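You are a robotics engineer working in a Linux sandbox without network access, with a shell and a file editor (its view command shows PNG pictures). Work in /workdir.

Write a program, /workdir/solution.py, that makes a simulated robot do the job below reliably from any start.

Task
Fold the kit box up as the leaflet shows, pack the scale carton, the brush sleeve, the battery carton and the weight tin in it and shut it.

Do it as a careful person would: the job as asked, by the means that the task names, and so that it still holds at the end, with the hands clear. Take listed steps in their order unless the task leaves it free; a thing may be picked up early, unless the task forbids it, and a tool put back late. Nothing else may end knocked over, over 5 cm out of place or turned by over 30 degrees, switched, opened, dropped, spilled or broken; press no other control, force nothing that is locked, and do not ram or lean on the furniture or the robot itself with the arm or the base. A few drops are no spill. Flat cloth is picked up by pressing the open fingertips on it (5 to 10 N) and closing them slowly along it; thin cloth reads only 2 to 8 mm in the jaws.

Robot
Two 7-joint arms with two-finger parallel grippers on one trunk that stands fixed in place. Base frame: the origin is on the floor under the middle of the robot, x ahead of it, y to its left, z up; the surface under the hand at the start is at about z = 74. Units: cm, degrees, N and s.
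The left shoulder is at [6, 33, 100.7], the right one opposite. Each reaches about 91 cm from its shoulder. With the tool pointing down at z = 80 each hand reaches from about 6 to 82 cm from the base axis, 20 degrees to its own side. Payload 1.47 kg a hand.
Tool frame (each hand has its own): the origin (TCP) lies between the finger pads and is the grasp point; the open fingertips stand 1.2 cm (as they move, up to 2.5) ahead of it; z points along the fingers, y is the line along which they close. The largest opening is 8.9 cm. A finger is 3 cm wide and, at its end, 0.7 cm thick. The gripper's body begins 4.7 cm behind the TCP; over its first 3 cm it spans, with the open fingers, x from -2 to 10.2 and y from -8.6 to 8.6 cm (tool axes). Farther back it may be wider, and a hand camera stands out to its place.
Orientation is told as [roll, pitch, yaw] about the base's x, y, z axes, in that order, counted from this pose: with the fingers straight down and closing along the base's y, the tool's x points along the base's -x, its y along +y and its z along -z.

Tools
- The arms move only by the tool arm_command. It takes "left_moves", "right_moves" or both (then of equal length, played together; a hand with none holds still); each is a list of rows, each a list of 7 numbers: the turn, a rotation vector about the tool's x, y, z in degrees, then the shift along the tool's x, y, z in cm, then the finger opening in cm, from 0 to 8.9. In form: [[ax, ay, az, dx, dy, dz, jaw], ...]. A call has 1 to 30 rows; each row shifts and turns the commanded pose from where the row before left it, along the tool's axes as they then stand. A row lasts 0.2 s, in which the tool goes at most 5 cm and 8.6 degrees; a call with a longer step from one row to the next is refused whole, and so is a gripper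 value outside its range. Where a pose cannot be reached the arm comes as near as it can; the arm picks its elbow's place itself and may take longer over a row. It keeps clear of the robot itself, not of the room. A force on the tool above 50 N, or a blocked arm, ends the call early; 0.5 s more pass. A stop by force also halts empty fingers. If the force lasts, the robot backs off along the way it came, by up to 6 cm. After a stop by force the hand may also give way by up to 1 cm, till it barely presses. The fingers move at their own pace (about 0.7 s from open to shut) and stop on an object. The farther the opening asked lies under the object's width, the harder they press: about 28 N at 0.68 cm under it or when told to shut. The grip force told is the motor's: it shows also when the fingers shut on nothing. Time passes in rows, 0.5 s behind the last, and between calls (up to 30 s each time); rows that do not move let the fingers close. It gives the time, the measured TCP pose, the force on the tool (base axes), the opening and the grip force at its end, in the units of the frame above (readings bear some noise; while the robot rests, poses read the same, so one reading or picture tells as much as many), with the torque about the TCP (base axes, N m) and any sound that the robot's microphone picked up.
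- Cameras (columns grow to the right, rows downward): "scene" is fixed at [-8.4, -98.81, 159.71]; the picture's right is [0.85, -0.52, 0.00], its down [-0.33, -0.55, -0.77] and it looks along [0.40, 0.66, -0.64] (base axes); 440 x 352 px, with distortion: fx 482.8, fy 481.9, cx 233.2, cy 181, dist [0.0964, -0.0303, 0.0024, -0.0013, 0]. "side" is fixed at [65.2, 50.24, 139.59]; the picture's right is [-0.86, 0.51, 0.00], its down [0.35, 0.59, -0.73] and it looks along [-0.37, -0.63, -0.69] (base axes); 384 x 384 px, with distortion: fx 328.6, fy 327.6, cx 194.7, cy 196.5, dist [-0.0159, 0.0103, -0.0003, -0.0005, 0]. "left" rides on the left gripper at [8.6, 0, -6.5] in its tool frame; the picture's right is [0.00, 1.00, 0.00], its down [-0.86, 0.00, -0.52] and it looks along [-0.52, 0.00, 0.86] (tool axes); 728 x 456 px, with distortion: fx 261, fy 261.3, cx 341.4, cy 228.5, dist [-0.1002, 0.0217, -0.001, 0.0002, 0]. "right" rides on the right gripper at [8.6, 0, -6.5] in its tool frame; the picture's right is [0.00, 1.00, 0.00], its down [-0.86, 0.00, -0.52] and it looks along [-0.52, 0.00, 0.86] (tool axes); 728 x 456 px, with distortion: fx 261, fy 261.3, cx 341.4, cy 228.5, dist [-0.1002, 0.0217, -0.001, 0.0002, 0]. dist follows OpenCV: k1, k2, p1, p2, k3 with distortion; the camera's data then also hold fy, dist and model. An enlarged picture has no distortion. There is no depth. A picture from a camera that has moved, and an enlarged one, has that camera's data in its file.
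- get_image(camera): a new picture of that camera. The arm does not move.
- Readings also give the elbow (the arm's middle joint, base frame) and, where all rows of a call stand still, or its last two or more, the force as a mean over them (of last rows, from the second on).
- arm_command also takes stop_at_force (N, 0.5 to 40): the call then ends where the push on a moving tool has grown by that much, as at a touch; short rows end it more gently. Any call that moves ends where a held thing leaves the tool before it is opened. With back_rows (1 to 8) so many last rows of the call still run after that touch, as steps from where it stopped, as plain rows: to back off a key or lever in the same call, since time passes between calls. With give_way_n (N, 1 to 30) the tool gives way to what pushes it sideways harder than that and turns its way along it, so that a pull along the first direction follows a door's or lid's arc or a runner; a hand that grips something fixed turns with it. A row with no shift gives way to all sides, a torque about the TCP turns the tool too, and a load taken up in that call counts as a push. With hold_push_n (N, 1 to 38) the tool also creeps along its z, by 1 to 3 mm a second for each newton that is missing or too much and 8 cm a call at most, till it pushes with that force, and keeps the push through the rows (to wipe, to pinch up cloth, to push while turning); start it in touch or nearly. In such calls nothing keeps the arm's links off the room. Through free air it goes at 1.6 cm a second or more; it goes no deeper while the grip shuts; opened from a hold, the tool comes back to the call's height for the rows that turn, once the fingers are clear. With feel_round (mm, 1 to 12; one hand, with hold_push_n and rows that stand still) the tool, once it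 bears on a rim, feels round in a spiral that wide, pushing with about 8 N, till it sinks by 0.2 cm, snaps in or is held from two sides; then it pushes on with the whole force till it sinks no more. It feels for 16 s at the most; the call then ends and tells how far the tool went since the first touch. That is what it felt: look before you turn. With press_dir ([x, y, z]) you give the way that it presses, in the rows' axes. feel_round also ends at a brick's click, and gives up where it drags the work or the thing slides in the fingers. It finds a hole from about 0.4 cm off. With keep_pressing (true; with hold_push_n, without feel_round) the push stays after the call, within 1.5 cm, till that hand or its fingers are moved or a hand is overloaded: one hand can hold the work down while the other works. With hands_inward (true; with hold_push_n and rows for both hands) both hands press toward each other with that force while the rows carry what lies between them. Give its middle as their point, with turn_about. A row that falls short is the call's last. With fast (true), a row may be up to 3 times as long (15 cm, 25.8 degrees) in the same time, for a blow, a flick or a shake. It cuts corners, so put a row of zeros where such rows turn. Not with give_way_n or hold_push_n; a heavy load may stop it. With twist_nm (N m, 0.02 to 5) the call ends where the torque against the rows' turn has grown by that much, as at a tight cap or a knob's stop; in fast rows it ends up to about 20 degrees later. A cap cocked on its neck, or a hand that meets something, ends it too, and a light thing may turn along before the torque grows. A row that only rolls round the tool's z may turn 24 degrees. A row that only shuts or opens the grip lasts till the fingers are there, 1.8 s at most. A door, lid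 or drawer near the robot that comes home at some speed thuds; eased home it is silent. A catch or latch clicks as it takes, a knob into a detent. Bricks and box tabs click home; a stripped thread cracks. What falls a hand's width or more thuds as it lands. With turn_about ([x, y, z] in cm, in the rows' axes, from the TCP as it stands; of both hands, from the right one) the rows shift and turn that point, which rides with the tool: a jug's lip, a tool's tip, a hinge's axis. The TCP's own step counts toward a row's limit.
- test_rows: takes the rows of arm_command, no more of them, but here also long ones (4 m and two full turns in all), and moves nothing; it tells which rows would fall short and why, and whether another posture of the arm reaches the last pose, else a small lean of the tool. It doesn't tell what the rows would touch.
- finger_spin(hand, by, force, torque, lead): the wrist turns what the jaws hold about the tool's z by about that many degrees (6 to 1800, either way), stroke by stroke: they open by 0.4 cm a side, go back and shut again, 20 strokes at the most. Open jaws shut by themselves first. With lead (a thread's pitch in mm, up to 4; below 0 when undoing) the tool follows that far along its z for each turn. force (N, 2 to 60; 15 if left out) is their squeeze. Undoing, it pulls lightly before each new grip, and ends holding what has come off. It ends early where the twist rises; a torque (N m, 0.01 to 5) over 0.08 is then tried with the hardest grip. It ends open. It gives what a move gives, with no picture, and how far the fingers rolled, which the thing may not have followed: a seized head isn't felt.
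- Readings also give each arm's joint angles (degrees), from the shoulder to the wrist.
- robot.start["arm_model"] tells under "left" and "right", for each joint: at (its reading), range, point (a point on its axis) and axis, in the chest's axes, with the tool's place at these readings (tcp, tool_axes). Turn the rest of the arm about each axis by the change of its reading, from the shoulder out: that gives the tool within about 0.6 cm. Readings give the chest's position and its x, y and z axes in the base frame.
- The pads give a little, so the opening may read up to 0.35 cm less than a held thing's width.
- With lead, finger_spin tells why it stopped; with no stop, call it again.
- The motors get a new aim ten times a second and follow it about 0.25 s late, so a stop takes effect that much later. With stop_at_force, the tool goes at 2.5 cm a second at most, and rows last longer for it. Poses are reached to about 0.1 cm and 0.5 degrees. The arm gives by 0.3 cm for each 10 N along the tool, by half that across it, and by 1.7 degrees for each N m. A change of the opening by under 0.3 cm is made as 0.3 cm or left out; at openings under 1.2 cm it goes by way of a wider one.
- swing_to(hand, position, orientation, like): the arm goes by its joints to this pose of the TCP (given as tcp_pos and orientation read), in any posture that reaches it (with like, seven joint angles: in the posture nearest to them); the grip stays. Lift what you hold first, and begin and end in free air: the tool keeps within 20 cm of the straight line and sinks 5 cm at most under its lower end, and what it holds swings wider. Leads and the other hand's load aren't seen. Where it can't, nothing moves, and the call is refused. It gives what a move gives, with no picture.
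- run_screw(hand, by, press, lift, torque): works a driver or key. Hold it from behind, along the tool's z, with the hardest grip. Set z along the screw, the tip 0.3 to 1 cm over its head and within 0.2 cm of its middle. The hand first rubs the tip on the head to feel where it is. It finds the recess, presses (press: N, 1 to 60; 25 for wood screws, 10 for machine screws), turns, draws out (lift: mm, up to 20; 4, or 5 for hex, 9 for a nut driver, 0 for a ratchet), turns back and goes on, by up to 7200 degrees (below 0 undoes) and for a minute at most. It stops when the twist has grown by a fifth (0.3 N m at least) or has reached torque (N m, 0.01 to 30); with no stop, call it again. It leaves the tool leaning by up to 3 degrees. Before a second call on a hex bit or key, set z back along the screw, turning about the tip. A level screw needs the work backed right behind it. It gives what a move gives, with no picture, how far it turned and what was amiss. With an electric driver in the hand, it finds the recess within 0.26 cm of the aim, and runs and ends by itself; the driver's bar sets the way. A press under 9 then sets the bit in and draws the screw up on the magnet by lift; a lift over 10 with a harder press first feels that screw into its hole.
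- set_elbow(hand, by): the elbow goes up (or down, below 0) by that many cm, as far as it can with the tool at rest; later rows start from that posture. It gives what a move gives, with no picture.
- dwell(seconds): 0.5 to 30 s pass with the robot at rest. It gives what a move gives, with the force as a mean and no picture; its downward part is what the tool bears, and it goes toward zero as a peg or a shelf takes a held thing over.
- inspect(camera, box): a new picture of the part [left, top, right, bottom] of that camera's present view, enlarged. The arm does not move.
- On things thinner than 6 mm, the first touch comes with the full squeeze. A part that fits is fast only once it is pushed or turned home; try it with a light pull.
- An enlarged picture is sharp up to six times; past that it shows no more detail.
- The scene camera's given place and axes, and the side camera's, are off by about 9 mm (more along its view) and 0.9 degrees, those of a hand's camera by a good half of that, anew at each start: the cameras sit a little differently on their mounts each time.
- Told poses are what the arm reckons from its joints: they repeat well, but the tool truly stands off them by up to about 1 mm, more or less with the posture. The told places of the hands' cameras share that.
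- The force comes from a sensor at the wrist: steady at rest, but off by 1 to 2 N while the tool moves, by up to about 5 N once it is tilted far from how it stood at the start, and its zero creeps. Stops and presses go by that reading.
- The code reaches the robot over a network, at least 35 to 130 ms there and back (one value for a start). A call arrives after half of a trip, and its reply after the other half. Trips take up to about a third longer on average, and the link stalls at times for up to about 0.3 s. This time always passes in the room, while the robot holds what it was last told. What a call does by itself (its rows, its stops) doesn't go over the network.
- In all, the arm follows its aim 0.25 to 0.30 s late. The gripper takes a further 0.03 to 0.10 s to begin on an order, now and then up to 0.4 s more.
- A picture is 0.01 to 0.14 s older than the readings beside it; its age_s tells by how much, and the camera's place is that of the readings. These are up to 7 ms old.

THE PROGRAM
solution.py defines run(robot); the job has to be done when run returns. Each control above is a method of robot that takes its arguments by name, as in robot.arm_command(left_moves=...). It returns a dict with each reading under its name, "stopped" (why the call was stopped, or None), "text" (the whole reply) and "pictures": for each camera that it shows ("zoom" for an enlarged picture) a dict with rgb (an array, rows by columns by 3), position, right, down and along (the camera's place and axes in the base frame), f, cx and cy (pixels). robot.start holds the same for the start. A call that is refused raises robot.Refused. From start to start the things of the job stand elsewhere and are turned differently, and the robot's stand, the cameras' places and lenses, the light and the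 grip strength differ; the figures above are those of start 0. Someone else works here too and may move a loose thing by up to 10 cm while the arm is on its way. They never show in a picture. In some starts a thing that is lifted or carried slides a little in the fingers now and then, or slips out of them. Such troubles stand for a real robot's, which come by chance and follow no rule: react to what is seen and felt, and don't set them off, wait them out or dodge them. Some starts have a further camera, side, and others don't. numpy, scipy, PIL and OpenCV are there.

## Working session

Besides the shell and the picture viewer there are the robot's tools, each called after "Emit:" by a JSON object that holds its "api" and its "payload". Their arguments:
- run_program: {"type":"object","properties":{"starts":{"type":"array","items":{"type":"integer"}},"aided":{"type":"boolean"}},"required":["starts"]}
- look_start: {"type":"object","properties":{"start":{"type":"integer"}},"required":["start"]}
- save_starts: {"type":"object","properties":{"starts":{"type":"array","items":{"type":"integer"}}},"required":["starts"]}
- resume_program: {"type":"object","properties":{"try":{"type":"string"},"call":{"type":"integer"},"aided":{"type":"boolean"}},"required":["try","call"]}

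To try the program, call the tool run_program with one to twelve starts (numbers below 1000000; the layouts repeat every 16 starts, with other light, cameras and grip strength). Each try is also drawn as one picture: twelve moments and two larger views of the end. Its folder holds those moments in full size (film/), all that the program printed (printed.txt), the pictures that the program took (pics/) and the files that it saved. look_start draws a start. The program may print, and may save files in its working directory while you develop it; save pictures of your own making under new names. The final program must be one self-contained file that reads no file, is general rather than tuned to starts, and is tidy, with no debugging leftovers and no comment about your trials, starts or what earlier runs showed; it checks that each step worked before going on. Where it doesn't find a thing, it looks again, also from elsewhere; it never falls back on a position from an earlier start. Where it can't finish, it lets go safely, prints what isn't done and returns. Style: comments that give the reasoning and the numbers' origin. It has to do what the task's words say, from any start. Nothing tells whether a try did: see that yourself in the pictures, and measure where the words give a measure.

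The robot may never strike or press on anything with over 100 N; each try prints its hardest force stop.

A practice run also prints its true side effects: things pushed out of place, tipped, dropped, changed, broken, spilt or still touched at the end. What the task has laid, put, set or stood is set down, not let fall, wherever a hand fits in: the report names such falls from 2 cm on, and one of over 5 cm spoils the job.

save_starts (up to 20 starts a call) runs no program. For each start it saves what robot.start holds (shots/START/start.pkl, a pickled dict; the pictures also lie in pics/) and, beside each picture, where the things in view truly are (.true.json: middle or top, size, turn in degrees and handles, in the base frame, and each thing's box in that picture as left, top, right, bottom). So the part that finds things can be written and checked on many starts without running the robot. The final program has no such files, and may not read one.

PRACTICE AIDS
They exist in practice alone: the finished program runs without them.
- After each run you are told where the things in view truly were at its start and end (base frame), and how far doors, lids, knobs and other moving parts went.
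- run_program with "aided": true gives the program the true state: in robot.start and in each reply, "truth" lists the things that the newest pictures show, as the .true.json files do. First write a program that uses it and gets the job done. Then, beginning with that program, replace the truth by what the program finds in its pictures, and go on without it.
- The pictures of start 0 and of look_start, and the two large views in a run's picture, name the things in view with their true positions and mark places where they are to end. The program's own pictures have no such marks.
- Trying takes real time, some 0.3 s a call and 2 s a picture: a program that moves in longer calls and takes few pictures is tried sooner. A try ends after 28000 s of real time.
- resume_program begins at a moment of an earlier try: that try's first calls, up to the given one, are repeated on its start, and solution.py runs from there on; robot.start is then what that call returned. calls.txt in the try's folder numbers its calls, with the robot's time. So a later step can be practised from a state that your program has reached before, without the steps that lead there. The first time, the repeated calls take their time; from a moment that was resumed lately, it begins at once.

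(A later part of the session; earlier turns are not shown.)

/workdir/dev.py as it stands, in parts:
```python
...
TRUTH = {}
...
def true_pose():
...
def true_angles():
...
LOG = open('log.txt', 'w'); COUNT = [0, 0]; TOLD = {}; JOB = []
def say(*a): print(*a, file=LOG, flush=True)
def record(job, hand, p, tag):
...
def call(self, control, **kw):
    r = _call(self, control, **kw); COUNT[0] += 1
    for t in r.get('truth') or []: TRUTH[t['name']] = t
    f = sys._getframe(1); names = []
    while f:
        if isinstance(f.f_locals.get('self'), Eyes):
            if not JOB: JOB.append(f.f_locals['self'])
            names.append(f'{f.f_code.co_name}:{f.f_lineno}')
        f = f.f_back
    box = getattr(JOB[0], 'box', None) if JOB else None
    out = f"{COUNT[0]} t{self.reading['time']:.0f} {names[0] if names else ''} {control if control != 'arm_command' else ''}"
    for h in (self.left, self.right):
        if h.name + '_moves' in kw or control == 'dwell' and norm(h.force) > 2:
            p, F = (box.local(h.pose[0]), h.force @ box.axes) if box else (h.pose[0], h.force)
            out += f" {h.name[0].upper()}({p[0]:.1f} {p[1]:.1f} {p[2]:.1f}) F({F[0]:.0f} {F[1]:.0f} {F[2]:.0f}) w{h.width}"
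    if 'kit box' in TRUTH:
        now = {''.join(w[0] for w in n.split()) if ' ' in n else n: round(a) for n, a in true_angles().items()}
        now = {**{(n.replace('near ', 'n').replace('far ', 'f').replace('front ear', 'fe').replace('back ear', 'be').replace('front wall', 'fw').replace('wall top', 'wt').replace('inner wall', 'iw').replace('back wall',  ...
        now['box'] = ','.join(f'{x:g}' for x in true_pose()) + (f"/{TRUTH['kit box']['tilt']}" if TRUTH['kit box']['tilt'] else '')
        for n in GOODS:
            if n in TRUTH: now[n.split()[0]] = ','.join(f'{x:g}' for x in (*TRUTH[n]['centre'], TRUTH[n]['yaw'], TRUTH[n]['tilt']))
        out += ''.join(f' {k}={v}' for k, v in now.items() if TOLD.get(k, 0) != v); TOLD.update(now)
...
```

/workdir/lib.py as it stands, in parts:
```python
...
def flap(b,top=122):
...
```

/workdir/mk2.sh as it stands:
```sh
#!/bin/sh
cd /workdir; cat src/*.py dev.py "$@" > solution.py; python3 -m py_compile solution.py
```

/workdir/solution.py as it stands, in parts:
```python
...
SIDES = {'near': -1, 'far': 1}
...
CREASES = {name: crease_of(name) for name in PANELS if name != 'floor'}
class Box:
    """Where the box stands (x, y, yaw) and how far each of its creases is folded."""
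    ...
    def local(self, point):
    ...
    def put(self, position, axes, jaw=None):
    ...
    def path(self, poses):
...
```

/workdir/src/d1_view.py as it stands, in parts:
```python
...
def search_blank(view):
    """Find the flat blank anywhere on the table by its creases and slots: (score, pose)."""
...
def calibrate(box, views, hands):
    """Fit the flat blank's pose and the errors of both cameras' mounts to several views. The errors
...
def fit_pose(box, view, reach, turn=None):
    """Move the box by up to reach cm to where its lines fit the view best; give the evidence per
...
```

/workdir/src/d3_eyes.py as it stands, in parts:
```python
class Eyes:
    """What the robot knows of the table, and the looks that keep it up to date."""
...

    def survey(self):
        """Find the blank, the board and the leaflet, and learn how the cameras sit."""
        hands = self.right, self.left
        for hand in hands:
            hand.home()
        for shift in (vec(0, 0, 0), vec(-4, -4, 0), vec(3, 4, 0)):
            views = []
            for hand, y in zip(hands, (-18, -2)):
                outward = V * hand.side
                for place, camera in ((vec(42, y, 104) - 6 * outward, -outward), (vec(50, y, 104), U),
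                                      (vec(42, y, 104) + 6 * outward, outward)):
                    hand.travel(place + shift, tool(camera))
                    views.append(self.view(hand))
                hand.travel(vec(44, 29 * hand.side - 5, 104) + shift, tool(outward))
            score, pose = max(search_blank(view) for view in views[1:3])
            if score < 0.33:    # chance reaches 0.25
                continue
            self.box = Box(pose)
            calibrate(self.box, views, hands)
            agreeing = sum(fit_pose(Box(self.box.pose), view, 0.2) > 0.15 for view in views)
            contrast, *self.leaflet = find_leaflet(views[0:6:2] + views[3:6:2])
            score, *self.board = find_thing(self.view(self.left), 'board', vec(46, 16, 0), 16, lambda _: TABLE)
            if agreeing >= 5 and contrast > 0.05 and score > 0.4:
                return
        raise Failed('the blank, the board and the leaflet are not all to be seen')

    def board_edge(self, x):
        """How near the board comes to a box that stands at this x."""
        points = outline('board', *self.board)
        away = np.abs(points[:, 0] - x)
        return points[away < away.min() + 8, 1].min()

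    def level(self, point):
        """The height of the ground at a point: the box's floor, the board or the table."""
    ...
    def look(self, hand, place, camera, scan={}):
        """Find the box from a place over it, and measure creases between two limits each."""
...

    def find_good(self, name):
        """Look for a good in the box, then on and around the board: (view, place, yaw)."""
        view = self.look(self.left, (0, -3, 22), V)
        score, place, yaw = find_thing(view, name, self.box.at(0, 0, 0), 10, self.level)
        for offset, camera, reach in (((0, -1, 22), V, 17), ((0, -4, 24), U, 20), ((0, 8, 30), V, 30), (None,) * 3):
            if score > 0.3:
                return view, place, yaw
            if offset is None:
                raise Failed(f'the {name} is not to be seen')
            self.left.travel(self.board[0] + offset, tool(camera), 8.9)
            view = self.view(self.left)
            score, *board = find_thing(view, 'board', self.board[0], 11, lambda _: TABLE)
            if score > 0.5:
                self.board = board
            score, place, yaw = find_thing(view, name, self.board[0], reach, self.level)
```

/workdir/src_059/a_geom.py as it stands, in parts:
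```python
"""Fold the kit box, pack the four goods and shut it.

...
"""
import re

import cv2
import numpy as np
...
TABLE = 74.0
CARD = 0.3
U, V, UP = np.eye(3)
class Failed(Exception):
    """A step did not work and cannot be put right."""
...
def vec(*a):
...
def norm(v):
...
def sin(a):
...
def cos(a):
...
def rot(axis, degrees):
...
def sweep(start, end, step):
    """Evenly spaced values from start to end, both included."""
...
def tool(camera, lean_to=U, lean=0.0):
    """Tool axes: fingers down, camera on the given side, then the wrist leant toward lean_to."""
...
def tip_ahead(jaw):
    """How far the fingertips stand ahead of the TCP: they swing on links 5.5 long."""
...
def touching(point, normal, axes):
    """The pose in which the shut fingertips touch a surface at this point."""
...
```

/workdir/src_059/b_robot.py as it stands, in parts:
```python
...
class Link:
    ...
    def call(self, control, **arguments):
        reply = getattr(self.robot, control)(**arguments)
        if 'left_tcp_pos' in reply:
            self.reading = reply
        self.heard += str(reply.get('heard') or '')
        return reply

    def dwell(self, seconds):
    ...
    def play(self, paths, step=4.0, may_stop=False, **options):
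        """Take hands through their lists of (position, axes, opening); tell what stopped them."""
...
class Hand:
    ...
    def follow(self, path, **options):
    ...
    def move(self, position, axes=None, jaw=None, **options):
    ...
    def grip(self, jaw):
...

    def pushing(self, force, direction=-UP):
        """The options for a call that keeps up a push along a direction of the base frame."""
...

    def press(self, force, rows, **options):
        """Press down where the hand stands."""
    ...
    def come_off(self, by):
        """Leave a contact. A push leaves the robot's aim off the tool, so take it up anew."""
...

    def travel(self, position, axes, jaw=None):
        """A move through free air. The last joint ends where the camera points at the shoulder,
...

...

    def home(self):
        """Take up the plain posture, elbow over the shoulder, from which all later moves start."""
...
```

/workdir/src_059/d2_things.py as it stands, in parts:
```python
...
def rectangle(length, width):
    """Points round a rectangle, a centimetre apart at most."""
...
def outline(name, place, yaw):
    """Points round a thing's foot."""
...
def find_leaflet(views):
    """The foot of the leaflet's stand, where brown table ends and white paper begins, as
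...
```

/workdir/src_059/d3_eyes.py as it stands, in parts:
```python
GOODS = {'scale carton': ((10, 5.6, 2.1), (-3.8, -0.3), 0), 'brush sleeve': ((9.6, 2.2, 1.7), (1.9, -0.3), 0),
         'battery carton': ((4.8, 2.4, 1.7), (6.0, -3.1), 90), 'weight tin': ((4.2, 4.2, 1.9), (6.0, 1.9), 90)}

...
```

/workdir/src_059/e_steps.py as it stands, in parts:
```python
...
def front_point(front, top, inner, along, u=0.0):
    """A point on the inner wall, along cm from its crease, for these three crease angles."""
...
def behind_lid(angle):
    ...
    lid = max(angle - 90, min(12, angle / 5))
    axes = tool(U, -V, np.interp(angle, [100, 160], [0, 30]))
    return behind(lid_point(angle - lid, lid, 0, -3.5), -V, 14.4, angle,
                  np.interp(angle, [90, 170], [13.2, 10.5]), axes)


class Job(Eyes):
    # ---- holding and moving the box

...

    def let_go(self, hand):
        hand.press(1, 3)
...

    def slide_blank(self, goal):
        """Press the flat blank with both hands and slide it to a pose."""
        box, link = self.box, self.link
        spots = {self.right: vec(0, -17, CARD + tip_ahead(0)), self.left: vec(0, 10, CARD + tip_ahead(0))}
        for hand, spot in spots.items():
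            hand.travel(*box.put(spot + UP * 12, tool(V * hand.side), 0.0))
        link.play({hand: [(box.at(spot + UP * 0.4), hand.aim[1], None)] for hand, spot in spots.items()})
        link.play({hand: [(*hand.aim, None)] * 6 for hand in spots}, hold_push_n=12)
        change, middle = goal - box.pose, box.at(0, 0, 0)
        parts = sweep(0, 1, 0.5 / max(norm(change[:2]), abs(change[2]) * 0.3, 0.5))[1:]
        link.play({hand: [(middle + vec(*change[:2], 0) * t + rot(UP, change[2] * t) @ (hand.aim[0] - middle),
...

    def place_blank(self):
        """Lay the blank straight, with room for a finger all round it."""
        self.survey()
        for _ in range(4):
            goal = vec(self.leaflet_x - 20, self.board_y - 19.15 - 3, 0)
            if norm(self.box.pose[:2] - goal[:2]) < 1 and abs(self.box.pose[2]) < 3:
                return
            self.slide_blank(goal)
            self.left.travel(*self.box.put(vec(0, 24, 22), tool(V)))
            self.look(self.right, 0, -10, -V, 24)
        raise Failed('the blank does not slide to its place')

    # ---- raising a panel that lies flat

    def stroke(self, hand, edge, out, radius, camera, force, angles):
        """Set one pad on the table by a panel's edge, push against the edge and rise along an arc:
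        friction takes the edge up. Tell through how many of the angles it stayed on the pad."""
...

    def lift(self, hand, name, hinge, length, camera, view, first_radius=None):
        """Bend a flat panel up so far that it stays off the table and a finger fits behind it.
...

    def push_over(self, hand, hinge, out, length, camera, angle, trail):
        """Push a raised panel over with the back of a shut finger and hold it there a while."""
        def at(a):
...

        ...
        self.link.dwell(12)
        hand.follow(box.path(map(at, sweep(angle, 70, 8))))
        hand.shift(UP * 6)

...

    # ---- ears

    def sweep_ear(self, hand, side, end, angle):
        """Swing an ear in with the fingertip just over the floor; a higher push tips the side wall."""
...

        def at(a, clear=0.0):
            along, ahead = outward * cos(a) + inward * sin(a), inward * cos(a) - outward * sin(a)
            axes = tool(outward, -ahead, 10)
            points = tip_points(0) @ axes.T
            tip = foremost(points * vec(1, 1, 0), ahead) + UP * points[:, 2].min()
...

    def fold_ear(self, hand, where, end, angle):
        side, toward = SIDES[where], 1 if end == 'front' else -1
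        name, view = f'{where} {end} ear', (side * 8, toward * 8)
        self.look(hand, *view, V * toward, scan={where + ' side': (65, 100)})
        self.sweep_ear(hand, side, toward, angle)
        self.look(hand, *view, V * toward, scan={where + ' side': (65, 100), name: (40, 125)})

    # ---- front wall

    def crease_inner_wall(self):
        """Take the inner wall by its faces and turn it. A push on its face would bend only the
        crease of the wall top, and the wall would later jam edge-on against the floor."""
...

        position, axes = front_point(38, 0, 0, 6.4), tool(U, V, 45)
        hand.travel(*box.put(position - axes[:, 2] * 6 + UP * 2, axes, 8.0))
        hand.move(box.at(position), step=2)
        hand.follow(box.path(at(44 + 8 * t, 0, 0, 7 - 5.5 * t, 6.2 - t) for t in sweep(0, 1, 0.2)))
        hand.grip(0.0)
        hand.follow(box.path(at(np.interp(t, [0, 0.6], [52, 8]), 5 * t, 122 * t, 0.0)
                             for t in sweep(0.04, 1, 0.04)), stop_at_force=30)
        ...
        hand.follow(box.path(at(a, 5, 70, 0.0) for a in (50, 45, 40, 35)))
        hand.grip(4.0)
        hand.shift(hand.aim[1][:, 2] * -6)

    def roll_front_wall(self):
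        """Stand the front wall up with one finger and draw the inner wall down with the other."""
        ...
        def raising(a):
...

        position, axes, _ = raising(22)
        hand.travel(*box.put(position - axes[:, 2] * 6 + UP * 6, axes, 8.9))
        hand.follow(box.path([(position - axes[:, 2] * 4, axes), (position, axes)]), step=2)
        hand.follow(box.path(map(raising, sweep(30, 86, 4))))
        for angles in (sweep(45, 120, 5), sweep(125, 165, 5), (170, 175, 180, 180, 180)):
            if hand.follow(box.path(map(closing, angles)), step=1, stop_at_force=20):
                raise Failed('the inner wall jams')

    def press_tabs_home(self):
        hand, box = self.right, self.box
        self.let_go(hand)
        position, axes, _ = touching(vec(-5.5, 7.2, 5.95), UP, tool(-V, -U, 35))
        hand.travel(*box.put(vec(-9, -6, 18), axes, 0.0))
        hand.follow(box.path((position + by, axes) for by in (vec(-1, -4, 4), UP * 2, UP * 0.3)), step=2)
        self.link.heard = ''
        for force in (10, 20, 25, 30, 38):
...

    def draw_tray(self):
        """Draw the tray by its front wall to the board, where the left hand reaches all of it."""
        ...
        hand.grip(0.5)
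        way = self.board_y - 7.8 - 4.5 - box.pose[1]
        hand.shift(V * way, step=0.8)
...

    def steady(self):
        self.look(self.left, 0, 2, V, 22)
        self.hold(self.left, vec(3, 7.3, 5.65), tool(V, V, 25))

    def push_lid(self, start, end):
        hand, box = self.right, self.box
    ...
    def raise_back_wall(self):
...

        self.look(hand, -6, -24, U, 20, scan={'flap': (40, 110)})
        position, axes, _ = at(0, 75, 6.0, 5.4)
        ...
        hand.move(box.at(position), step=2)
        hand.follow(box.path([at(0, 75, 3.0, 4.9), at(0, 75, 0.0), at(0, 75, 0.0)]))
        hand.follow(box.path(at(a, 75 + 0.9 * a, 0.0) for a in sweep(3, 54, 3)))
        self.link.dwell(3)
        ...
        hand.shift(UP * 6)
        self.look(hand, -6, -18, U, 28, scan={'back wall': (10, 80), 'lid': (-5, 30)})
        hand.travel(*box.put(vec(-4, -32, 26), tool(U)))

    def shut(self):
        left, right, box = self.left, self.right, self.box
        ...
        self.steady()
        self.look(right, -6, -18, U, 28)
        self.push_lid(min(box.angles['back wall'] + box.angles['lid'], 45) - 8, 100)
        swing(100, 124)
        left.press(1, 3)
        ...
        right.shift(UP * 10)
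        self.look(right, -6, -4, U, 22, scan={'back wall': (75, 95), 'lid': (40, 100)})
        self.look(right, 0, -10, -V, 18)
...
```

```bash
cd /workdir && python3 - <<'E'
s=open('src/d3_eyes.py').read()
old=s[s.index('    def survey'):s.index('    def board_edge')]
new='''    def survey(self):
        """Find the blank, the board and the leaflet, and learn how the cameras sit."""
        def view_from(hand, place, camera):
            hand.travel(place + shift, tool(camera))
            return self.view(hand)

        for hand in (self.right, self.left):
            hand.home()
        for shift in (vec(0, 0, 0), vec(-4, -4, 0), vec(3, 4, 0)):
            views = []
            for hand, y in ((self.right, -18), (self.left, -2)):
                outward = V * hand.side
                views += [view_from(hand, vec(42, y, 104) - 6 * outward, -outward),
                          view_from(hand, vec(50, y, 104), U),
                          view_from(hand, vec(42, y, 104) + 6 * outward, outward)]
                if hand is self.right:
                    score, pose = max(search_blank(view) for view in views[1:])
                if score > 0.33:    # chance reaches 0.25
                    # Only views from two heights tell a camera's shift from its tilt.
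                    views.append(view_from(hand, Box(pose).at(0, 4 * hand.side - 4, 11), outward))
                hand.travel(vec(44, 29 * hand.side - 5, 104), tool(outward))
            if score <= 0.33:
                continue
            self.box = Box(pose)
            calibrate(self.box, views, (self.right, self.left))
            agreeing = sum(fit_pose(Box(self.box.pose), view, 0.2) > 0.15 for view in views)
            contrast, *self.leaflet = find_leaflet(views[::2])
            score, *self.board = find_thing(self.view(self.left), 'board', vec(46, 16, 0), 16, lambda _: TABLE)
            if agreeing >= len(views) - 1 and contrast > 0.05 and score > 0.4:
                return
        raise Failed('the blank, the board and the leaflet are not all to be seen')

'''
s=s.replace(old,new)
old=s[s.index('    def find_good'):]
new='''    def find_good(self, name):
        """Look for a good in the box, then on and around the board: (view, place, yaw)."""
        view = self.look(self.left, (0, -3, 22), V)
        score, place, yaw = find_thing(view, name, self.box.at(0, 0, 0), 10, self.level)
        others = [(vec(0, -1, 22), V, 17), (vec(-4, -4, 24), U, 20), (vec(0, 6, 30), V, 30)]
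        while score < 0.3:
            if not others:
                raise Failed(f'the {name} is not to be seen')
            offset, camera, reach = others.pop(0)
            self.left.travel(self.board[0] + offset, tool(camera), 8.9)
            view = self.view(self.left)
            score, *board = find_thing(view, 'board', self.board[0], 11, lambda _: TABLE)
            if score > 0.5:
                self.board = board
            score, place, yaw = find_thing(view, name, self.board[0], reach, self.level)
        return view, place, yaw


'''
s=s.replace(old,new)
open('src/d3_eyes.py','w').write(s)

s=open('src/e_steps.py').read()
def rep(a,b,new):
    global s
    i=s.index(a); j=s.index(b,i) if b else len(s); s=s[:i]+new+s[j:]
def sub(a,b):
    global s
    assert s.count(a)==1,(a,s.count(a)); s=s.replace(a,b)

sub("""    axes = tool(U, -V, np.interp(angle, [100, 160], [0, 30]))""","""    axes = tool(U, -V, np.interp(angle, [60, 160], [0, 30]))""")
sub("[13.2, 10.5]","[12.6, 10.5]")
rep("class Job(Eyes):","    def let_go",'''class Folder(Eyes):
    """The steps of the leaflet. Each begins with a look and raises Failed if it did not work."""

    def attempt(self, hand, step, *arguments):
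        """Do a step; if it fails, take the hand back and try again."""
        for _ in range(2):
            try:
                return step(*arguments)
            except Failed as error:
                print('Trying again:', error)
                hand.withdraw()
        return step(*arguments)

    # ---- holding and moving the box

    def hold(self, hand, point, axes):
        """Pin the box with shut fingers. The hand keeps pressing while the other one works."""
        box = self.box
        self.look(hand, (0, point[1] / 2, 22), U)
        position, _, _ = touching(point, UP, axes)
        hand.travel(*box.put(position + UP * 9, axes, 0.0))
        if hand.move(box.at(position + UP * 0.7), stop_at_force=8):
            raise Failed('the finger meets something above the place where it is to hold the box')
        hand.press(35, 10, keep_pressing=True)
        # A leaning arm yields askew and would drag the box: give way, at about 20 N a cm.
        hand.follow([(hand.aim[0] + hand.force * vec(1, 1, 0) / 20, hand.aim[1], None)] * 4,
                    keep_pressing=True, **hand.pushing(35))
        if hand.force[2] < 20 or box.local(hand.pose[0])[2] < position[2] - 1.5:
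            raise Failed('the finger misses the box')

''')
rep("    def slide_blank","        link.play({hand: [(box.at(spot",'''    def slide_blank(self, goal):
        """Press the flat blank with both hands and slide it to a pose."""
        box, link = self.box, self.link
        spots = {self.right: vec(0, -17, CARD + tip_ahead(0)), self.left: vec(0, 10, CARD + tip_ahead(0))}
        for hand, spot in spots.items():
            hand.travel(*box.put(spot + UP * 12, tool(V * hand.side), 0.0))
        before = box.pose
        if not self.track(self.view(self.right)) or norm(box.pose[:2] - before[:2]) > 1.5:
            return      # it has been moved meanwhile
''')
rep("    def place_blank","    # ---- raising",'''    def place_blank(self):
        """Lay the blank straight, with room for a finger all round it. The far side wall's edge is
        15 from the middle and a hand behind it needs 6 more; the inner wall's is at 19.15."""
        self.survey()
        foot, slope = self.leaflet
        y = self.board_edge(foot - 21) - 19.15 - 2.5
        goal = vec(foot + slope * (y - 5) - 21, y, 0)
        for _ in range(6):
            if norm(self.box.pose[:2] - goal[:2]) < 1 and abs(self.box.pose[2]) < 3:
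                return
            self.slide_blank(goal)
            self.left.travel(*self.box.put(vec(0, 24, 22), tool(V)))
            self.look(self.right, (0, -10, 24), -V)
        raise Failed('the blank does not slide to its place')

''')
rep("    def lift(","    def push_over",'''    def lift(self, hand, name, hinge, length, camera, place, first_radius=None):
        """Bend a flat panel up so far that it stays off the table and a finger fits behind it.
        Flat card takes 13 N to start; once its edge is off the table, 5 N carry it further."""
        out = CREASES[name][1]
        edge = hinge * vec(1, 1, 0) + out * length
        for _ in range(4):
            started = self.stroke(hand, edge, out, first_radius or length, camera, 13, [25, 40])
            self.look(hand, place, camera)
            if started:
                raised = self.stroke(hand, edge, out, length, camera, 5, [35, 62]) == 2
                self.box.angles[name] = 27 if raised else 15
                self.look(hand, place, camera)
                if raised:
                    return
        raise Failed(f'the {name} does not come off the table')

''')
rep("        hand.follow(box.path(map(at, sweep(angle, 70, 8))))","    # ---- ears",'''        # Going back down along the arc would hook the finger's bar on the panel's edge.
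        hand.follow(box.path(map(at, sweep(angle, 95, 8))))
        hand.shift(box.axes @ out * 2, step=0.7)
        hand.shift(UP * 6)

    def fold_flat_panel(self, name, across, camera, angle, wanted, place, trail=0):
        """Card springs back to about two thirds of what it is folded beyond 14 degrees, if it is
        held for 10 s. So fold a panel well past where it is wanted, and measure where it rests."""
        hand, box = self.right, self.box
        point, out, length = CREASES[name]
        self.look(hand, place, camera)
        if box.angles[name] < 45:
            self.lift(hand, name, point + across, length, camera, place)
        for extra in (0, 6):
            self.push_over(hand, point + across, out, length, camera, angle + extra, trail)
            box.angles[name] = wanted
            self.look(hand, place, camera, {name: (25, 115)})
            if box.angles[name] > wanted - 7:
                break
        if box.angles[name] < wanted - 18:
            raise Failed(f'the {name} does not stay up')

''')
sub("""            axes = tool(outward, -ahead, 10)
""","""            # The wrist trails; in front it also leans to the left, or the far ear is out of reach.
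            lean = -ahead * 10 + V * (15 if end > 0 else 0)
            axes = tool(outward, lean, norm(lean))
""")
rep("    def fold_ear","    # ---- front wall",'''    def fold_ear(self, hand, where, end, angle):
        side, toward = SIDES[where], 1 if end == 'front' else -1
        name, place = f'{where} {end} ear', (side * 6, toward * 8, 18)
        self.look(hand, place, V * toward)
        self.sweep_ear(hand, side, toward, angle)
        self.box.angles[name] = 84
        self.look(hand, place, V * toward, {where + ' side': (65, 100), name: (20, 125)})
        if self.box.angles[name] < 65:
            raise Failed(f'the {name} does not stay in')

''')
sub("""        position, axes = front_point(38, 0, 0, 6.4), tool(U, V, 45)
""","""        self.look(hand, (0, 12, 18), U)
        if box.angles['front wall'] < 20:
            # The first stroke bends the nearest creases, 5.9 from the edge, whatever its arc.
            self.lift(hand, 'front wall', vec(0, 7.65, CARD / 2), 11.22, U, (0, 12, 18), 5.9)
        position, axes = front_point(38, 0, 0, 6.4), tool(U, V, 45)
""")
sub("""        hand.grip(0.0)
        hand.follow(box.path(at(np.interp(t, [0, 0.6], [52, 8])""","""        if not hand.pinch_card():
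            box.angles['front wall'] = 15
            raise Failed('the inner wall is not between the fingers')
        hand.follow(box.path(at(np.interp(t, [0, 0.6], [52, 8])""")
sub("""        hand.grip(4.0)
        hand.shift(hand.aim[1][:, 2] * -6)
""","""        hand.grip(4.0)
        hand.shift(hand.aim[1][:, 2] * -6)
        box.angles.update({'front wall': 28, 'wall top': 7, 'inner wall': 65})
""")
sub("""        position, axes, _ = raising(22)
""","""        self.look(hand, (0, 12, 18), U)
        position, axes, _ = raising(22)
""")
rep("        for angles in (sweep(45, 120, 5)","    def press_tabs_home",'''        for angles in (sweep(45, 120, 5), sweep(125, 165, 5), (170, 175, 180, 180, 180)):
            hand.follow(box.path(map(closing, angles)), step=1, stop_at_force=35)
        # The fold has to push the ears down, and they give way only slowly.
        for _ in range(12):
            if hand.width < 1.4:
                return
            self.link.dwell(5)
        hand.grip(6.0)
        raise Failed('the inner wall does not come down')

''')
rep("        hand, box = self.right, self.box\n        self.let_go(hand)","    def draw_tray",'''        """Press the wall top down while the left hand keeps the double wall pinched."""
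        hand, box = self.right, self.box
        position, axes, _ = touching(vec(-5.5, 7.2, 5.95), UP, tool(-V, -U, 35))
        hand.travel(*box.put(vec(-9, -6, 18), axes, 0.0))
        hand.follow(box.path((position + by, axes) for by in (vec(-1, -4, 4), UP * 2, UP * 0.3)), step=2)
        self.link.heard = ''
        for force in (10, 20, 25, 30, 35, 38, 38, 38):
            hand.press(force, 5)
            if self.link.heard.count('click') >= 2:
                break
        hand.come_off(UP * 2)
        hand.shift(box.axes @ vec(-4, 0, 4))
        hand.travel(*box.put(vec(-8, -30, 22), tool(-V)))
        if 'click' not in self.link.heard:
            raise Failed('the tabs do not click into their slots')
        box.angles.update({name: 90 for name in CREASES if 'side' in name or 'front' in name})
        box.angles.update({'wall top': 83, 'inner wall': 97})

''')
sub("way = self.board_y - 7.8 - 4.5 - box.pose[1]","way = self.board_edge(box.pose[0]) - 7.8 - 4 - box.pose[1]")
rep("    def steady","    def push_lid",'''    def steady(self):
        self.attempt(self.left, self.hold, self.left, vec(3, 7.3, 5.65), tool(V, V, 25))

''')
sub("self.look(hand, -6, -24, U, 20, scan={'flap': (40, 110)})","self.look(hand, (0, -22, 22), U)")
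sub("""        hand.follow(box.path([at(0, 75, 3.0, 4.9), at(0, 75, 0.0), at(0, 75, 0.0)]))
""","""        hand.follow(box.path([at(0, 75, 3.0, 4.9), at(0, 75, 1.5)]))
        if not hand.pinch_card():
            raise Failed('the flap is not between the fingers')
""")
rep("        self.look(hand, -6, -18, U, 28, scan={'back wall'","    def shut",'''        box.angles.update({'back wall': 32, 'lid': 8})
        self.look(hand, (3, -18, 28), U, {'back wall': (0, 70)})
        hand.travel(*box.put(vec(-4, -32, 26), tool(U)))

''')
sub("""        self.look(right, -6, -18, U, 28)
        self.push_lid(min(box.angles['back wall'] + box.angles['lid'], 45) - 8, 100)
""","""        self.look(right, (0, -18, 28), U)
        self.push_lid(12, 100)
""")
rep("        self.look(right, -6, -4, U, 22",None,'''        box.angles.update({'back wall': 88, 'lid': 92, 'flap': 88})
        right.travel(*box.put(vec(-4, -32, 26), tool(U)))
        left.grip(8.9)
        self.look(left, (4, 0, 16), U)
        self.look(left, (0, 8, 16), V)

    # ---- the leaflet's steps in their order

    def fold_tray(self):
        left, right, box = self.left, self.right, self.box
        right.travel(*box.put(vec(-6, -30, 20), tool(-V)))
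        self.attempt(left, self.hold, left, vec(0, 4, CARD), tool(-V, V, 45))
        for where, side in SIDES.items():
            self.attempt(right, self.fold_flat_panel, where + ' side', -3 * V, -V, 150, 84, (side * 11, -8, 18))
        for where in ('far', 'near'):
            self.attempt(right, self.fold_ear, right, where, 'back', 148)
        self.let_go(left)
        left.travel(*box.put(vec(0, 26, 20), tool(V)))
        self.attempt(right, self.hold, right, vec(0, -5, CARD), tool(U, -V, 42))
        for where in ('far', 'near'):
            self.attempt(left, self.fold_ear, left, where, 'front', 140)
        self.attempt(left, self.crease_inner_wall)
        self.attempt(left, self.roll_front_wall)
        self.let_go(right)
        self.attempt(right, self.press_tabs_home)
        self.draw_tray()

    def fold_lid(self):
        """The wings and the flap are creased while the lid still lies on the table: there it can be
        held, and the raised flap is then the handle by which to lift it."""
        left, right, box = self.left, self.right, self.box
        self.attempt(left, self.hold, left, vec(0, -17, CARD), tool(U, V, 35))
        for where, side in SIDES.items():
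            self.attempt(right, self.fold_flat_panel, where + ' wing', -2.5 * V, -V, 155, 89, (side * 10, -25, 18))
        # The flap is left short of square, so that it will rub on the front wall and keep the lid shut.
        self.attempt(right, self.fold_flat_panel, 'flap', -2 * U, U, 122, 71, (-3, -28, 18), 30)
        right.travel(*box.put(vec(-6, -34, 22), tool(U)))
        self.let_go(left)
        self.steady()
        self.attempt(right, self.raise_back_wall)
        self.let_go(left)


''')
open('src/e_steps.py','w').write(s)

s=open('src/b_robot.py').read()
sub('''    def pushing(self''','''    def pinch_card(self):
        """Shut the fingers; tell whether they hold one layer of card."""
        self.grip(0.0)
        if CARD / 2 < self.width < 2 * CARD:
            return True
        self.grip(4.0)
        return False

    def pushing(self''')
sub('''    def travel(self''','''    def withdraw(self):
        """Back out of whatever the hand was doing, and up over everything on the table."""
        self.come_off(self.aim[1][:, 2] * -3)
        self.come_off(UP * max(TABLE + 22 - self.aim[0][2], 0))

    def travel(self''')
open('src/b_robot.py','w').write(s)
E
cat > src/f_pack.py <<'E'
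# Each good's place in the box and the way its length runs there. In this order there is room for
# the fingers beside each, and all stay clear of the lid's wings and flap.
PLACES = {'scale carton': (vec(-3.8, -0.3, CARD), V), 'brush sleeve': (vec(1.9, -0.3, CARD), V),
          'battery carton': (vec(5.8, -3.1, CARD), U), 'weight tin': (vec(5.8, 1.9, CARD), U)}


def grip_height(name):
    """The TCP's height over a good's foot, with the fingertips 0.8 clear of the ground."""
    return 0.8 + tip_ahead(SIZES[name][1])


class Packer(Folder):
    def choose_grip(self, view, name, place, yaw):
        """The grip whose fingers keep clearest of the walls and the other goods, as
        (shift from the good's middle, the camera's side, opening)."""
        length, width, _ = SIZES[name]
        obstacles = [self.box.at(rectangle(19.3, 14.6))]
        for other in PLACES:
            score, *found = find_thing(view, other, place, 11, self.level)
            if other != name and score > 0.3:
                obstacles.append(outline(other, *found))
        obstacles = np.vstack(obstacles)

        def merit(grip):
            shift, camera, jaw = grip
            x, y, _ = np.abs((obstacles - place - shift) @ tool(camera)).T
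            gap = np.maximum(x - 1.6, np.abs(y - jaw / 2 - 0.65) - 0.65).min()
            return min(gap, 0.6) - 0.05 * norm(shift) + 0.1 * jaw + 0.05 * camera[1]

        # The camera stays off the side of the arm's own shoulder, where the last joint ends.
        yaws = range(-60, 100, 30) if name == 'weight tin' else [(yaw + 65) % 180 - 65]
        ways = [rot(UP, a) @ U for a in yaws]
        spare = 0 if name == 'weight tin' else length / 2 - 1.5
        return max(((way * spare * part, way, width + room) for way in ways
                    for part in (0, -0.5, 0.5, -1, 1) for room in (2.4, 1.2)), key=merit)

    def holding(self):
        """The fingers go on to the opening asked unless something is between them."""
        return self.left.width > self.left.jaw + 0.12

    def pick(self, view, name, place, yaw):
        hand, width = self.left, SIZES[name][1]
        shift, camera, jaw = self.choose_grip(view, name, place, yaw)
        shift = shift + UP * grip_height(name)
        hand.travel(place + shift + UP * 10, tool(camera), jaw)
        if hand.move(place + shift + UP * 2.5, stop_at_force=5):
            raise Failed(f'something is in the way over the {name}')
        # Someone may have moved it meanwhile: look once more from just above.
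        score, now, turned = find_thing(self.view(hand), name, place, 10, self.level)
        if score > 0.3:
            if norm(now - place) > 1 or name != 'weight tin' and abs(sin(turned - yaw)) > sin(15):
                raise Failed(f'the {name} has moved')
            place = now
        hand.move(place + shift + UP * 2)
        if hand.move(place + shift, stop_at_force=5) and hand.pose[0][2] > (place + shift)[2] + 0.5:
            raise Failed(f'a finger lands on something beside the {name}')
        hand.grip(width + 0.3)
        # 0.3 under its width is a gentle grip; lying on its side, a carton is narrower.
        for under in (0.3, 0.7, 1.1):
            hand.grip(width - under)
            if self.holding():
                break
        hand.move(vec(*hand.aim[0][:2], TABLE + 7 + grip_height(name)), step=1.5)     # over the walls

    def set_down(self, name):
        hand, box = self.left, self.box
        goal, way = PLACES[name]
        goal, axes, off = goal + UP * grip_height(name), tool(way), np.zeros(3)
        for _ in range(4):
            hand.travel(*box.put(vec(*goal[:2] - off[:2], 7 + grip_height(name)), axes))
            if not self.holding():
                raise Failed(f'the {name} is not in the hand')
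            # The box may have been moved, and the good may have slid in the fingers.
            view, tcp, before = self.view(hand), hand.pose[0], box.pose
            self.track(view)
            score, held, _ = find_thing(view, name, tcp, 4.5, lambda _: tcp[2] - grip_height(name))
            if score > 0.25:
                off = way * ((held - tcp) @ box.axes @ way)
            if norm(box.pose[:2] - before[:2]) > 1.5:
                continue
            hand.move(box.at(vec(*goal[:2] - off[:2], 7 + grip_height(name))))
            if not hand.move(box.at(goal - off + UP * 1.2), stop_at_force=4):
                hand.move(box.at(goal - off - UP * 0.6), step=0.2, stop_at_force=3)
            if box.local(hand.pose[0])[2] < goal[2] + 2.6:      # any higher, it is on a wall
                hand.grip(SIZES[name][1] + 0.6)
                hand.shift(UP * 8, step=2)
                return
            hand.come_off(UP * 3)
        self.put_back()
        raise Failed(f'the {name} does not go into the box')

    def put_back(self):
        """Set what the left hand holds down on the middle of the board."""
        hand = self.left
        hand.travel(self.board[0] + UP * 12, tool(V))
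        hand.shift(UP * -9, stop_at_force=3)
        hand.grip(hand.width + 1)
        hand.shift(UP * 10, step=2)

    def pack(self, name):
        """Fetch a good from wherever it lies, until it is seen at its place in the box."""
        goal, way = PLACES[name]
        for tries in range(9):
            view, place, yaw = self.find_good(name)
            edge = self.box.local(outline(name, place, yaw))
            inside = (np.abs(edge[:, :2]) < (9.5, 7.5)).all()
            # If it has fallen into the box and cannot be bettered, it is packed all the same.
            if inside and (norm(self.box.local(place) - goal) < 1.5 or tries > 4):
                return
            try:
                self.pick(view, name, place, yaw)
                self.set_down(name)
            except Failed as error:
                print('Trying again:', error)
                if self.holding():
                    self.put_back()
                self.left.withdraw()
        raise Failed(f'the {name} does not get into the box')

    def stand_clear(self):
        """Let go of everything and take both hands up and away."""
        for hand in (self.left, self.right):
            try:
                if hand is self.left and self.board and hand.jaw > 1 and self.holding():
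                    self.put_back()
                if hand.width > CARD / 2:
                    hand.grip(min(hand.width + 2, 8.9))
                hand.withdraw()
                hand.move(vec(38, 28 * hand.side, 102))
            except Failed as error:
                print(f'The {hand.name} hand stays where it is:', error)


def run(robot):
    job = Packer(robot)
    steps = [('lay the blank straight', job.place_blank), ('fold the tray', job.fold_tray),
             ('fold the lid', job.fold_lid),
             *[('pack the ' + name, partial(job.pack, name)) for name in PLACES],
             ('shut the lid', job.shut)]
    try:
        while steps:
            steps[0][1]()
            steps.pop(0)
        print('The box is folded, packed and shut.')
    except Failed as error:
        print(f'Stopped because {error}. Not done:', '; '.join(name for name, _ in steps))
    job.stand_clear()
E
python3 - <<'E'
s=open('/workdir/src/a_geom.py').read()
s=s.replace('import re\n','import re\nfrom functools import partial\n'); open('/workdir/src/a_geom.py','w').write(s)
s=open('/workdir/src/b_robot.py').read()
s=s.replace('''        reply = getattr(self.robot, control)(**arguments)
''','''        try:
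            reply = getattr(self.robot, control)(**arguments)
        except self.robot.Refused as error:
            raise Failed(f'the robot refuses a call: {error}') from error
''');open('/workdir/src/b_robot.py','w').write(s)
s=open('/workdir/dev.py').read()
s=s.replace('for n in GOODS:','for n in PLACES:')
s+='''
_view = Eyes.view
def view(self, hand):
    w = _view(self, hand); record(self, hand, w.picture, sys._getframe(1).f_code.co_name + ' ' + sys._getframe(2).f_code.co_name); return w
Eyes.view = view
def r1(x): return ','.join(f'{a:.1f}' for a in x)
_track = Eyes.track
def track(self, w):
    before = self.box.pose.copy(); ok = _track(self, w); b = Box(self.box.pose); b.angles = self.box.angles
    say(f'  see {COUNT[0]} {fit_pose(b, w, 0.1):.2f} ' + (f'err {r1(self.box.pose - true_pose())}' if 'kit box' in TRUTH else f'at {r1(self.box.pose)}') + ('' if ok else ' LOST') + (' JUMP' if norm((self.box.pose - before)[:2]) > 1.5 else '')); return ok
Eyes.track = track
_fit_angle = fit_angle
def fit_angle(box, w, name, *a):
    s = _fit_angle(box, w, name, *a); say(f'  angle {name} {box.angles[name]:.0f} ({s:.1f}) true {true_angles().get(name)}'); return s
_find_thing = find_thing
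def find_thing(w, name, *a):
    s, p, yaw = _find_thing(w, name, *a); t = TRUTH.get(name.replace('board', 'goods board'))
    if sys._getframe(1).f_code.co_name != 'choose_grip': say(f'  thing {name} {s:.2f} ' + (f"err {r1((p - t['centre'])[:2])} {(yaw - t['yaw'] + 45) % 90 - 45:.0f}" if t else f'at {r1(p)} {yaw:.0f}'))
    return s, p, yaw
_survey = Eyes.survey
def survey(self):
    _survey(self); say('  survey', r1(self.box.pose), 'leaflet', self.leaflet, 'mounts', r1(self.left.mount), r1(self.right.mount))
Eyes.survey = survey
_print = print
def print(*a, **k):
    _print(*a, **k)
    if 'file' not in k: _print('  PRINT', *a, file=LOG, flush=True)
'''
open('/workdir/dev.py','w').write(s)
E
./mk2.sh; python3 -m pyflakes solution.py 2>&1 | head
```

```text
python3.13: No module named pyflakes
```

```bash
cd /workdir && cat > ed.py <<'E'
class Ed:
    def __init__(s,f): s.f='/workdir/src/'+f; s.t=open(s.f).read()
    def sub(s,a,b):
        assert s.t.count(a)==1,(a,s.t.count(a)); s.t=s.t.replace(a,b); open(s.f,'w').write(s.t)
    def rep(s,a,b,new):
        i=s.t.index(a); j=s.t.index(b,i) if b else len(s.t); s.t=s.t[:i]+new+s.t[j:]; open(s.f,'w').write(s.t)
E
python3 - <<'E'
from ed import Ed
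e=Ed('e_steps.py')
e.sub("sweep(angle, 95, 8)","sweep(angle - 12, 95, 8)")
e.sub("V * (15 if end > 0 else 0)","V * (end > 0) * 15 * max(cos(a), 0)")
f=Ed('f_pack.py')
f.sub("""                if hand is self.left and self.board and hand.jaw > 1 and self.holding():
                    self.put_back()
""","")
f.sub("""        self.put_back()
        raise Failed(f'the {name} does not go into""","""        raise Failed(f'the {name} does not go into""")
E
./mk2.sh
```

```text
(no output)
```

Emit:
{"api": "run_program", "payload": {"starts": [19,23], "aided": true}}

```text
start 19: the program ran to its end; ended at 1469 s after 742 calls; force stops 0; side effects: none; picture: runs/060_start19/film.png
truly, at the start (base frame, cm): kit box middle [45.6, -14.4, 74.1], turned 151.0 degrees; scale carton middle [43.8, 17.3, 75.9], turned 85.0 degrees; kit box inside top [45.6, -14.5, 74.3], turned 151.0 degrees; brush sleeve middle [51.8, 16.6, 75.7], turned 85.0 degrees; battery carton middle [57.7, 15.1, 75.7], turned 85.0 degrees; weight tin middle [64.3, 16.5, 75.8], turned 85.0 degrees; kit box back wall middle [40.6, -23.4, 74.1], turned to -0.0 degrees (shut 90.0, open 0.0); kit box right side middle [34.9, -8.4, 74.1], turned to -0.0 degrees (shut 90.0, open 0.0); kit box right back ear middle [29.9, -17.3, 74.1], turned to 0.0 degrees (shut 90.0, open 0.0); kit box left side middle [56.4, -20.4, 74.1], turned to -0.0 degrees (shut 90.0, open 0.0); kit box left back ear middle [51.4, -29.3, 74.1], turned to 0.0 degrees (shut 90.0, open 0.0); kit box front wall middle [50.7, -5.4, 74.1], turned to -0.0 degrees (shut 90.0, open 0.0); kit box lid middle [35.8, -31.9, 74.1], turned to -0.0 degrees (shut 90.0, open 0.0); kit box wall top middle [52.1, -2.8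, 74.1], turned to -0.0 degrees (shut 90.0, open 0.0); kit box right front ear middle [39.9, 0.6, 74.1], turned to -0.0 degrees (shut 90.0, open 0.0); kit box right lid wing middle [25.9, -26.7, 74.1], turned to 0.0 degrees (shut 90.0, open 0.0)
truly, at the end (base frame, cm): kit box middle [53.1, -3.9, 74.1], turned 175.0 degrees; scale carton middle [49.2, -3.7, 75.3], turned 86.0 degrees; kit box inside top [53.1, -4.1, 74.3], turned 175.0 degrees; brush sleeve middle [55.0, -4.3, 75.1], turned 85.0 degrees; battery carton middle [58.6, -7.9, 75.1], turned -4.0 degrees; weight tin middle [59.2, -2.8, 75.2], turned -10.0 degrees; kit box right back ear middle [45.7, -10.7, 76.8], turned to 89.5 degrees (shut 90.0, open 0.0); kit box back wall middle [52.4, -11.7, 76.8], turned to 87.7 degrees (shut 90.0, open 0.0); goods board middle [53.8, 16.4, 74.4], turned 85.0 degrees; kit box right lid wing middle [43.9, -3.6, 77.3], turned to 89.7 degrees (shut 90.0, open 0.0); kit box right side middle [43.4, -3.1, 76.8], turned to 89.8 degrees (shut 90.0, open 0.0); kit box lid middle [53.0, -4.6, 79.3], turned to 93.6 degrees (shut 90.0, open 0.0); kit box right front ear middle [47.0, 4.0, 76.8], turned to 89.6 degrees (shut 90.0, open 0.0); kit box left back ear middle [59.1, -11.8, 76.8], turned to 89.5 degrees (shut 90.0, open 0.0); kit box wall top middle [53.7, 3.4, 79.4], turned to 93.6 degrees (shut 90.0, open 0.0); kit box front wall middle [53.7, 3.7, 76.8], turned to 89.5 degrees (shut 90.0, open 0.0)
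truly, parts that move: kit box back wall turns from 90 (shut) to 0 (open) degrees: -0 at the start, -0.7 to 90.5 on the way, 87.7 at the end; kit box right side turns from 90 (shut) to 0 (open) degrees: -0 at the start, -0 to 145.8 on the way, 89.8 at the end; kit box right back ear turns from 90 (shut) to 0 (open) degrees: 0 at the start, -26.7 to 144.9 on the way, 89.5 at the end; kit box left side turns from 90 (shut) to 0 (open) degrees: -0 at the start, -0 to 145.4 on the way, 89.8 at the end; kit box left back ear turns from 90 (shut) to 0 (open) degrees: 0 at the start, -25.4 to 145 on the way, 89.5 at the end; kit box front wall turns from 90 (shut) to 0 (open) degrees: -0 at the start, -0 to 90.5 on the way, 89.5 at the end; kit box lid turns from 90 (shut) to 0 (open) degrees: -0 at the start, -2.4 to 93.6 on the way, 93.6 at the end; kit box wall top turns from 90 (shut) to 0 (open) degrees: -0 at the start, -0 to 94.5 on the way, 93.6 at the end
Trying again: the far side does not stay up
Trying again: the far side does not stay up
Trying again: the inner wall does not come down
The box is folded, packed and shut.

start 23: the program ran to its end; ended at 1136 s after 595 calls; force stops 0; side effects: none; picture: runs/060_start23/film.png
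truly, at the start (base frame, cm): kit box middle [46.5, -15.5, 74.1], turned -179.0 degrees; scale carton middle [54.6, 13.2, 75.9], turned -90.0 degrees; kit box inside top [46.5, -15.7, 74.3], turned -179.0 degrees; brush sleeve middle [46.6, 13.2, 75.7], turned -90.0 degrees; battery carton middle [40.6, 14.1, 75.7], turned -90.0 degrees; weight tin middle [34.1, 12.1, 75.8], turned -90.0 degrees; kit box right side middle [34.2, -15.7, 74.1], turned to 0.0 degrees (shut 90.0, open 0.0); kit box front wall middle [46.4, -5.2, 74.1], turned to -0.0 degrees (shut 90.0, open 0.0); kit box back wall middle [46.7, -25.9, 74.1], turned to -0.0 degrees (shut 90.0, open 0.0); goods board middle [44.6, 13.2, 74.4], turned -90.0 degrees; kit box wall top middle [46.3, -2.2, 74.1], turned to -0.0 degrees (shut 90.0, open 0.0); kit box right front ear middle [34.1, -5.5, 74.1], turned to -0.0 degrees (shut 90.0, open 0.0); kit box right back ear middle [34.4, -26.0, 74.1], turned to 0.0 degrees (shut 90.0, open 0.0); kit box left side middle [58.9, -15.4, 74.1], turned to 0.0 degrees (shut 90.0, open 0.0); kit box inner wall middle [46.3, 0.7, 74.1], turned to -0.0 degrees (shut 90.0, open 0.0); kit box left front ear middle [58.7, -5.1, 74.1], turned to -0.0 degrees (shut 90.0, open 0.0)
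truly, at the end (base frame, cm): kit box middle [47.0, -3.2, 74.1], turned 179.0 degrees; scale carton middle [43.2, -3.7, 75.3], turned -91.0 degrees; kit box inside top [47.0, -3.4, 74.3], turned 179.0 degrees; brush sleeve middle [48.9, -3.3, 75.1], turned -91.0 degrees; battery carton middle [52.9, -6.6, 75.1], turned 179.0 degrees; weight tin middle [52.9, -1.4, 75.2], turned -180.0 degrees; kit box right back ear middle [40.1, -10.5, 76.8], turned to 89.5 degrees (shut 90.0, open 0.0); kit box back wall middle [46.9, -11.0, 76.8], turned to 87.6 degrees (shut 90.0, open 0.0); goods board middle [44.6, 13.2, 74.4], turned -90.0 degrees; kit box wall top middle [47.1, 4.1, 79.4], turned to 93.3 degrees (shut 90.0, open 0.0); kit box lid middle [47.0, -4.0, 79.4], turned to 93.1 degrees (shut 90.0, open 0.0); kit box left back ear middle [53.6, -10.7, 76.8], turned to 89.5 degrees (shut 90.0, open 0.0); kit box right lid wing middle [37.8, -3.5, 77.3], turned to 90.3 degrees (shut 90.0, open 0.0); kit box right front ear middle [40.3, 4.2, 76.8], turned to 89.6 degrees (shut 90.0, open 0.0); kit box right side middle [37.3, -3.1, 76.8], turned to 89.8 degrees (shut 90.0, open 0.0); kit box front wall middle [47.1, 4.4, 76.8], turned to 89.5 degrees (shut 90.0, open 0.0)
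truly, parts that move: kit box right side turns from 90 (shut) to 0 (open) degrees: 0 at the start, 0 to 146.1 on the way, 89.8 at the end; kit box front wall turns from 90 (shut) to 0 (open) degrees: -0 at the start, -0 to 90.5 on the way, 89.5 at the end; kit box back wall turns from 90 (shut) to 0 (open) degrees: -0 at the start, -1.3 to 90 on the way, 87.6 at the end; kit box wall top turns from 90 (shut) to 0 (open) degrees: -0 at the start, -0 to 94.3 on the way, 93.3 at the end; kit box right front ear turns from 90 (shut) to 0 (open) degrees: -0 at the start, -27.6 to 138.9 on the way, 89.6 at the end; kit box right back ear turns from 90 (shut) to 0 (open) degrees: 0 at the start, -27.5 to 146.4 on the way, 89.5 at the end; kit box left side turns from 90 (shut) to 0 (open) degrees: 0 at the start, 0 to 145.2 on the way, 89.8 at the end; kit box inner wall turns from 90 (shut) to 0 (open) degrees: -0 at the start, -0 to 124.5 on the way, 85.9 at the end
The box is folded, packed and shut.
```

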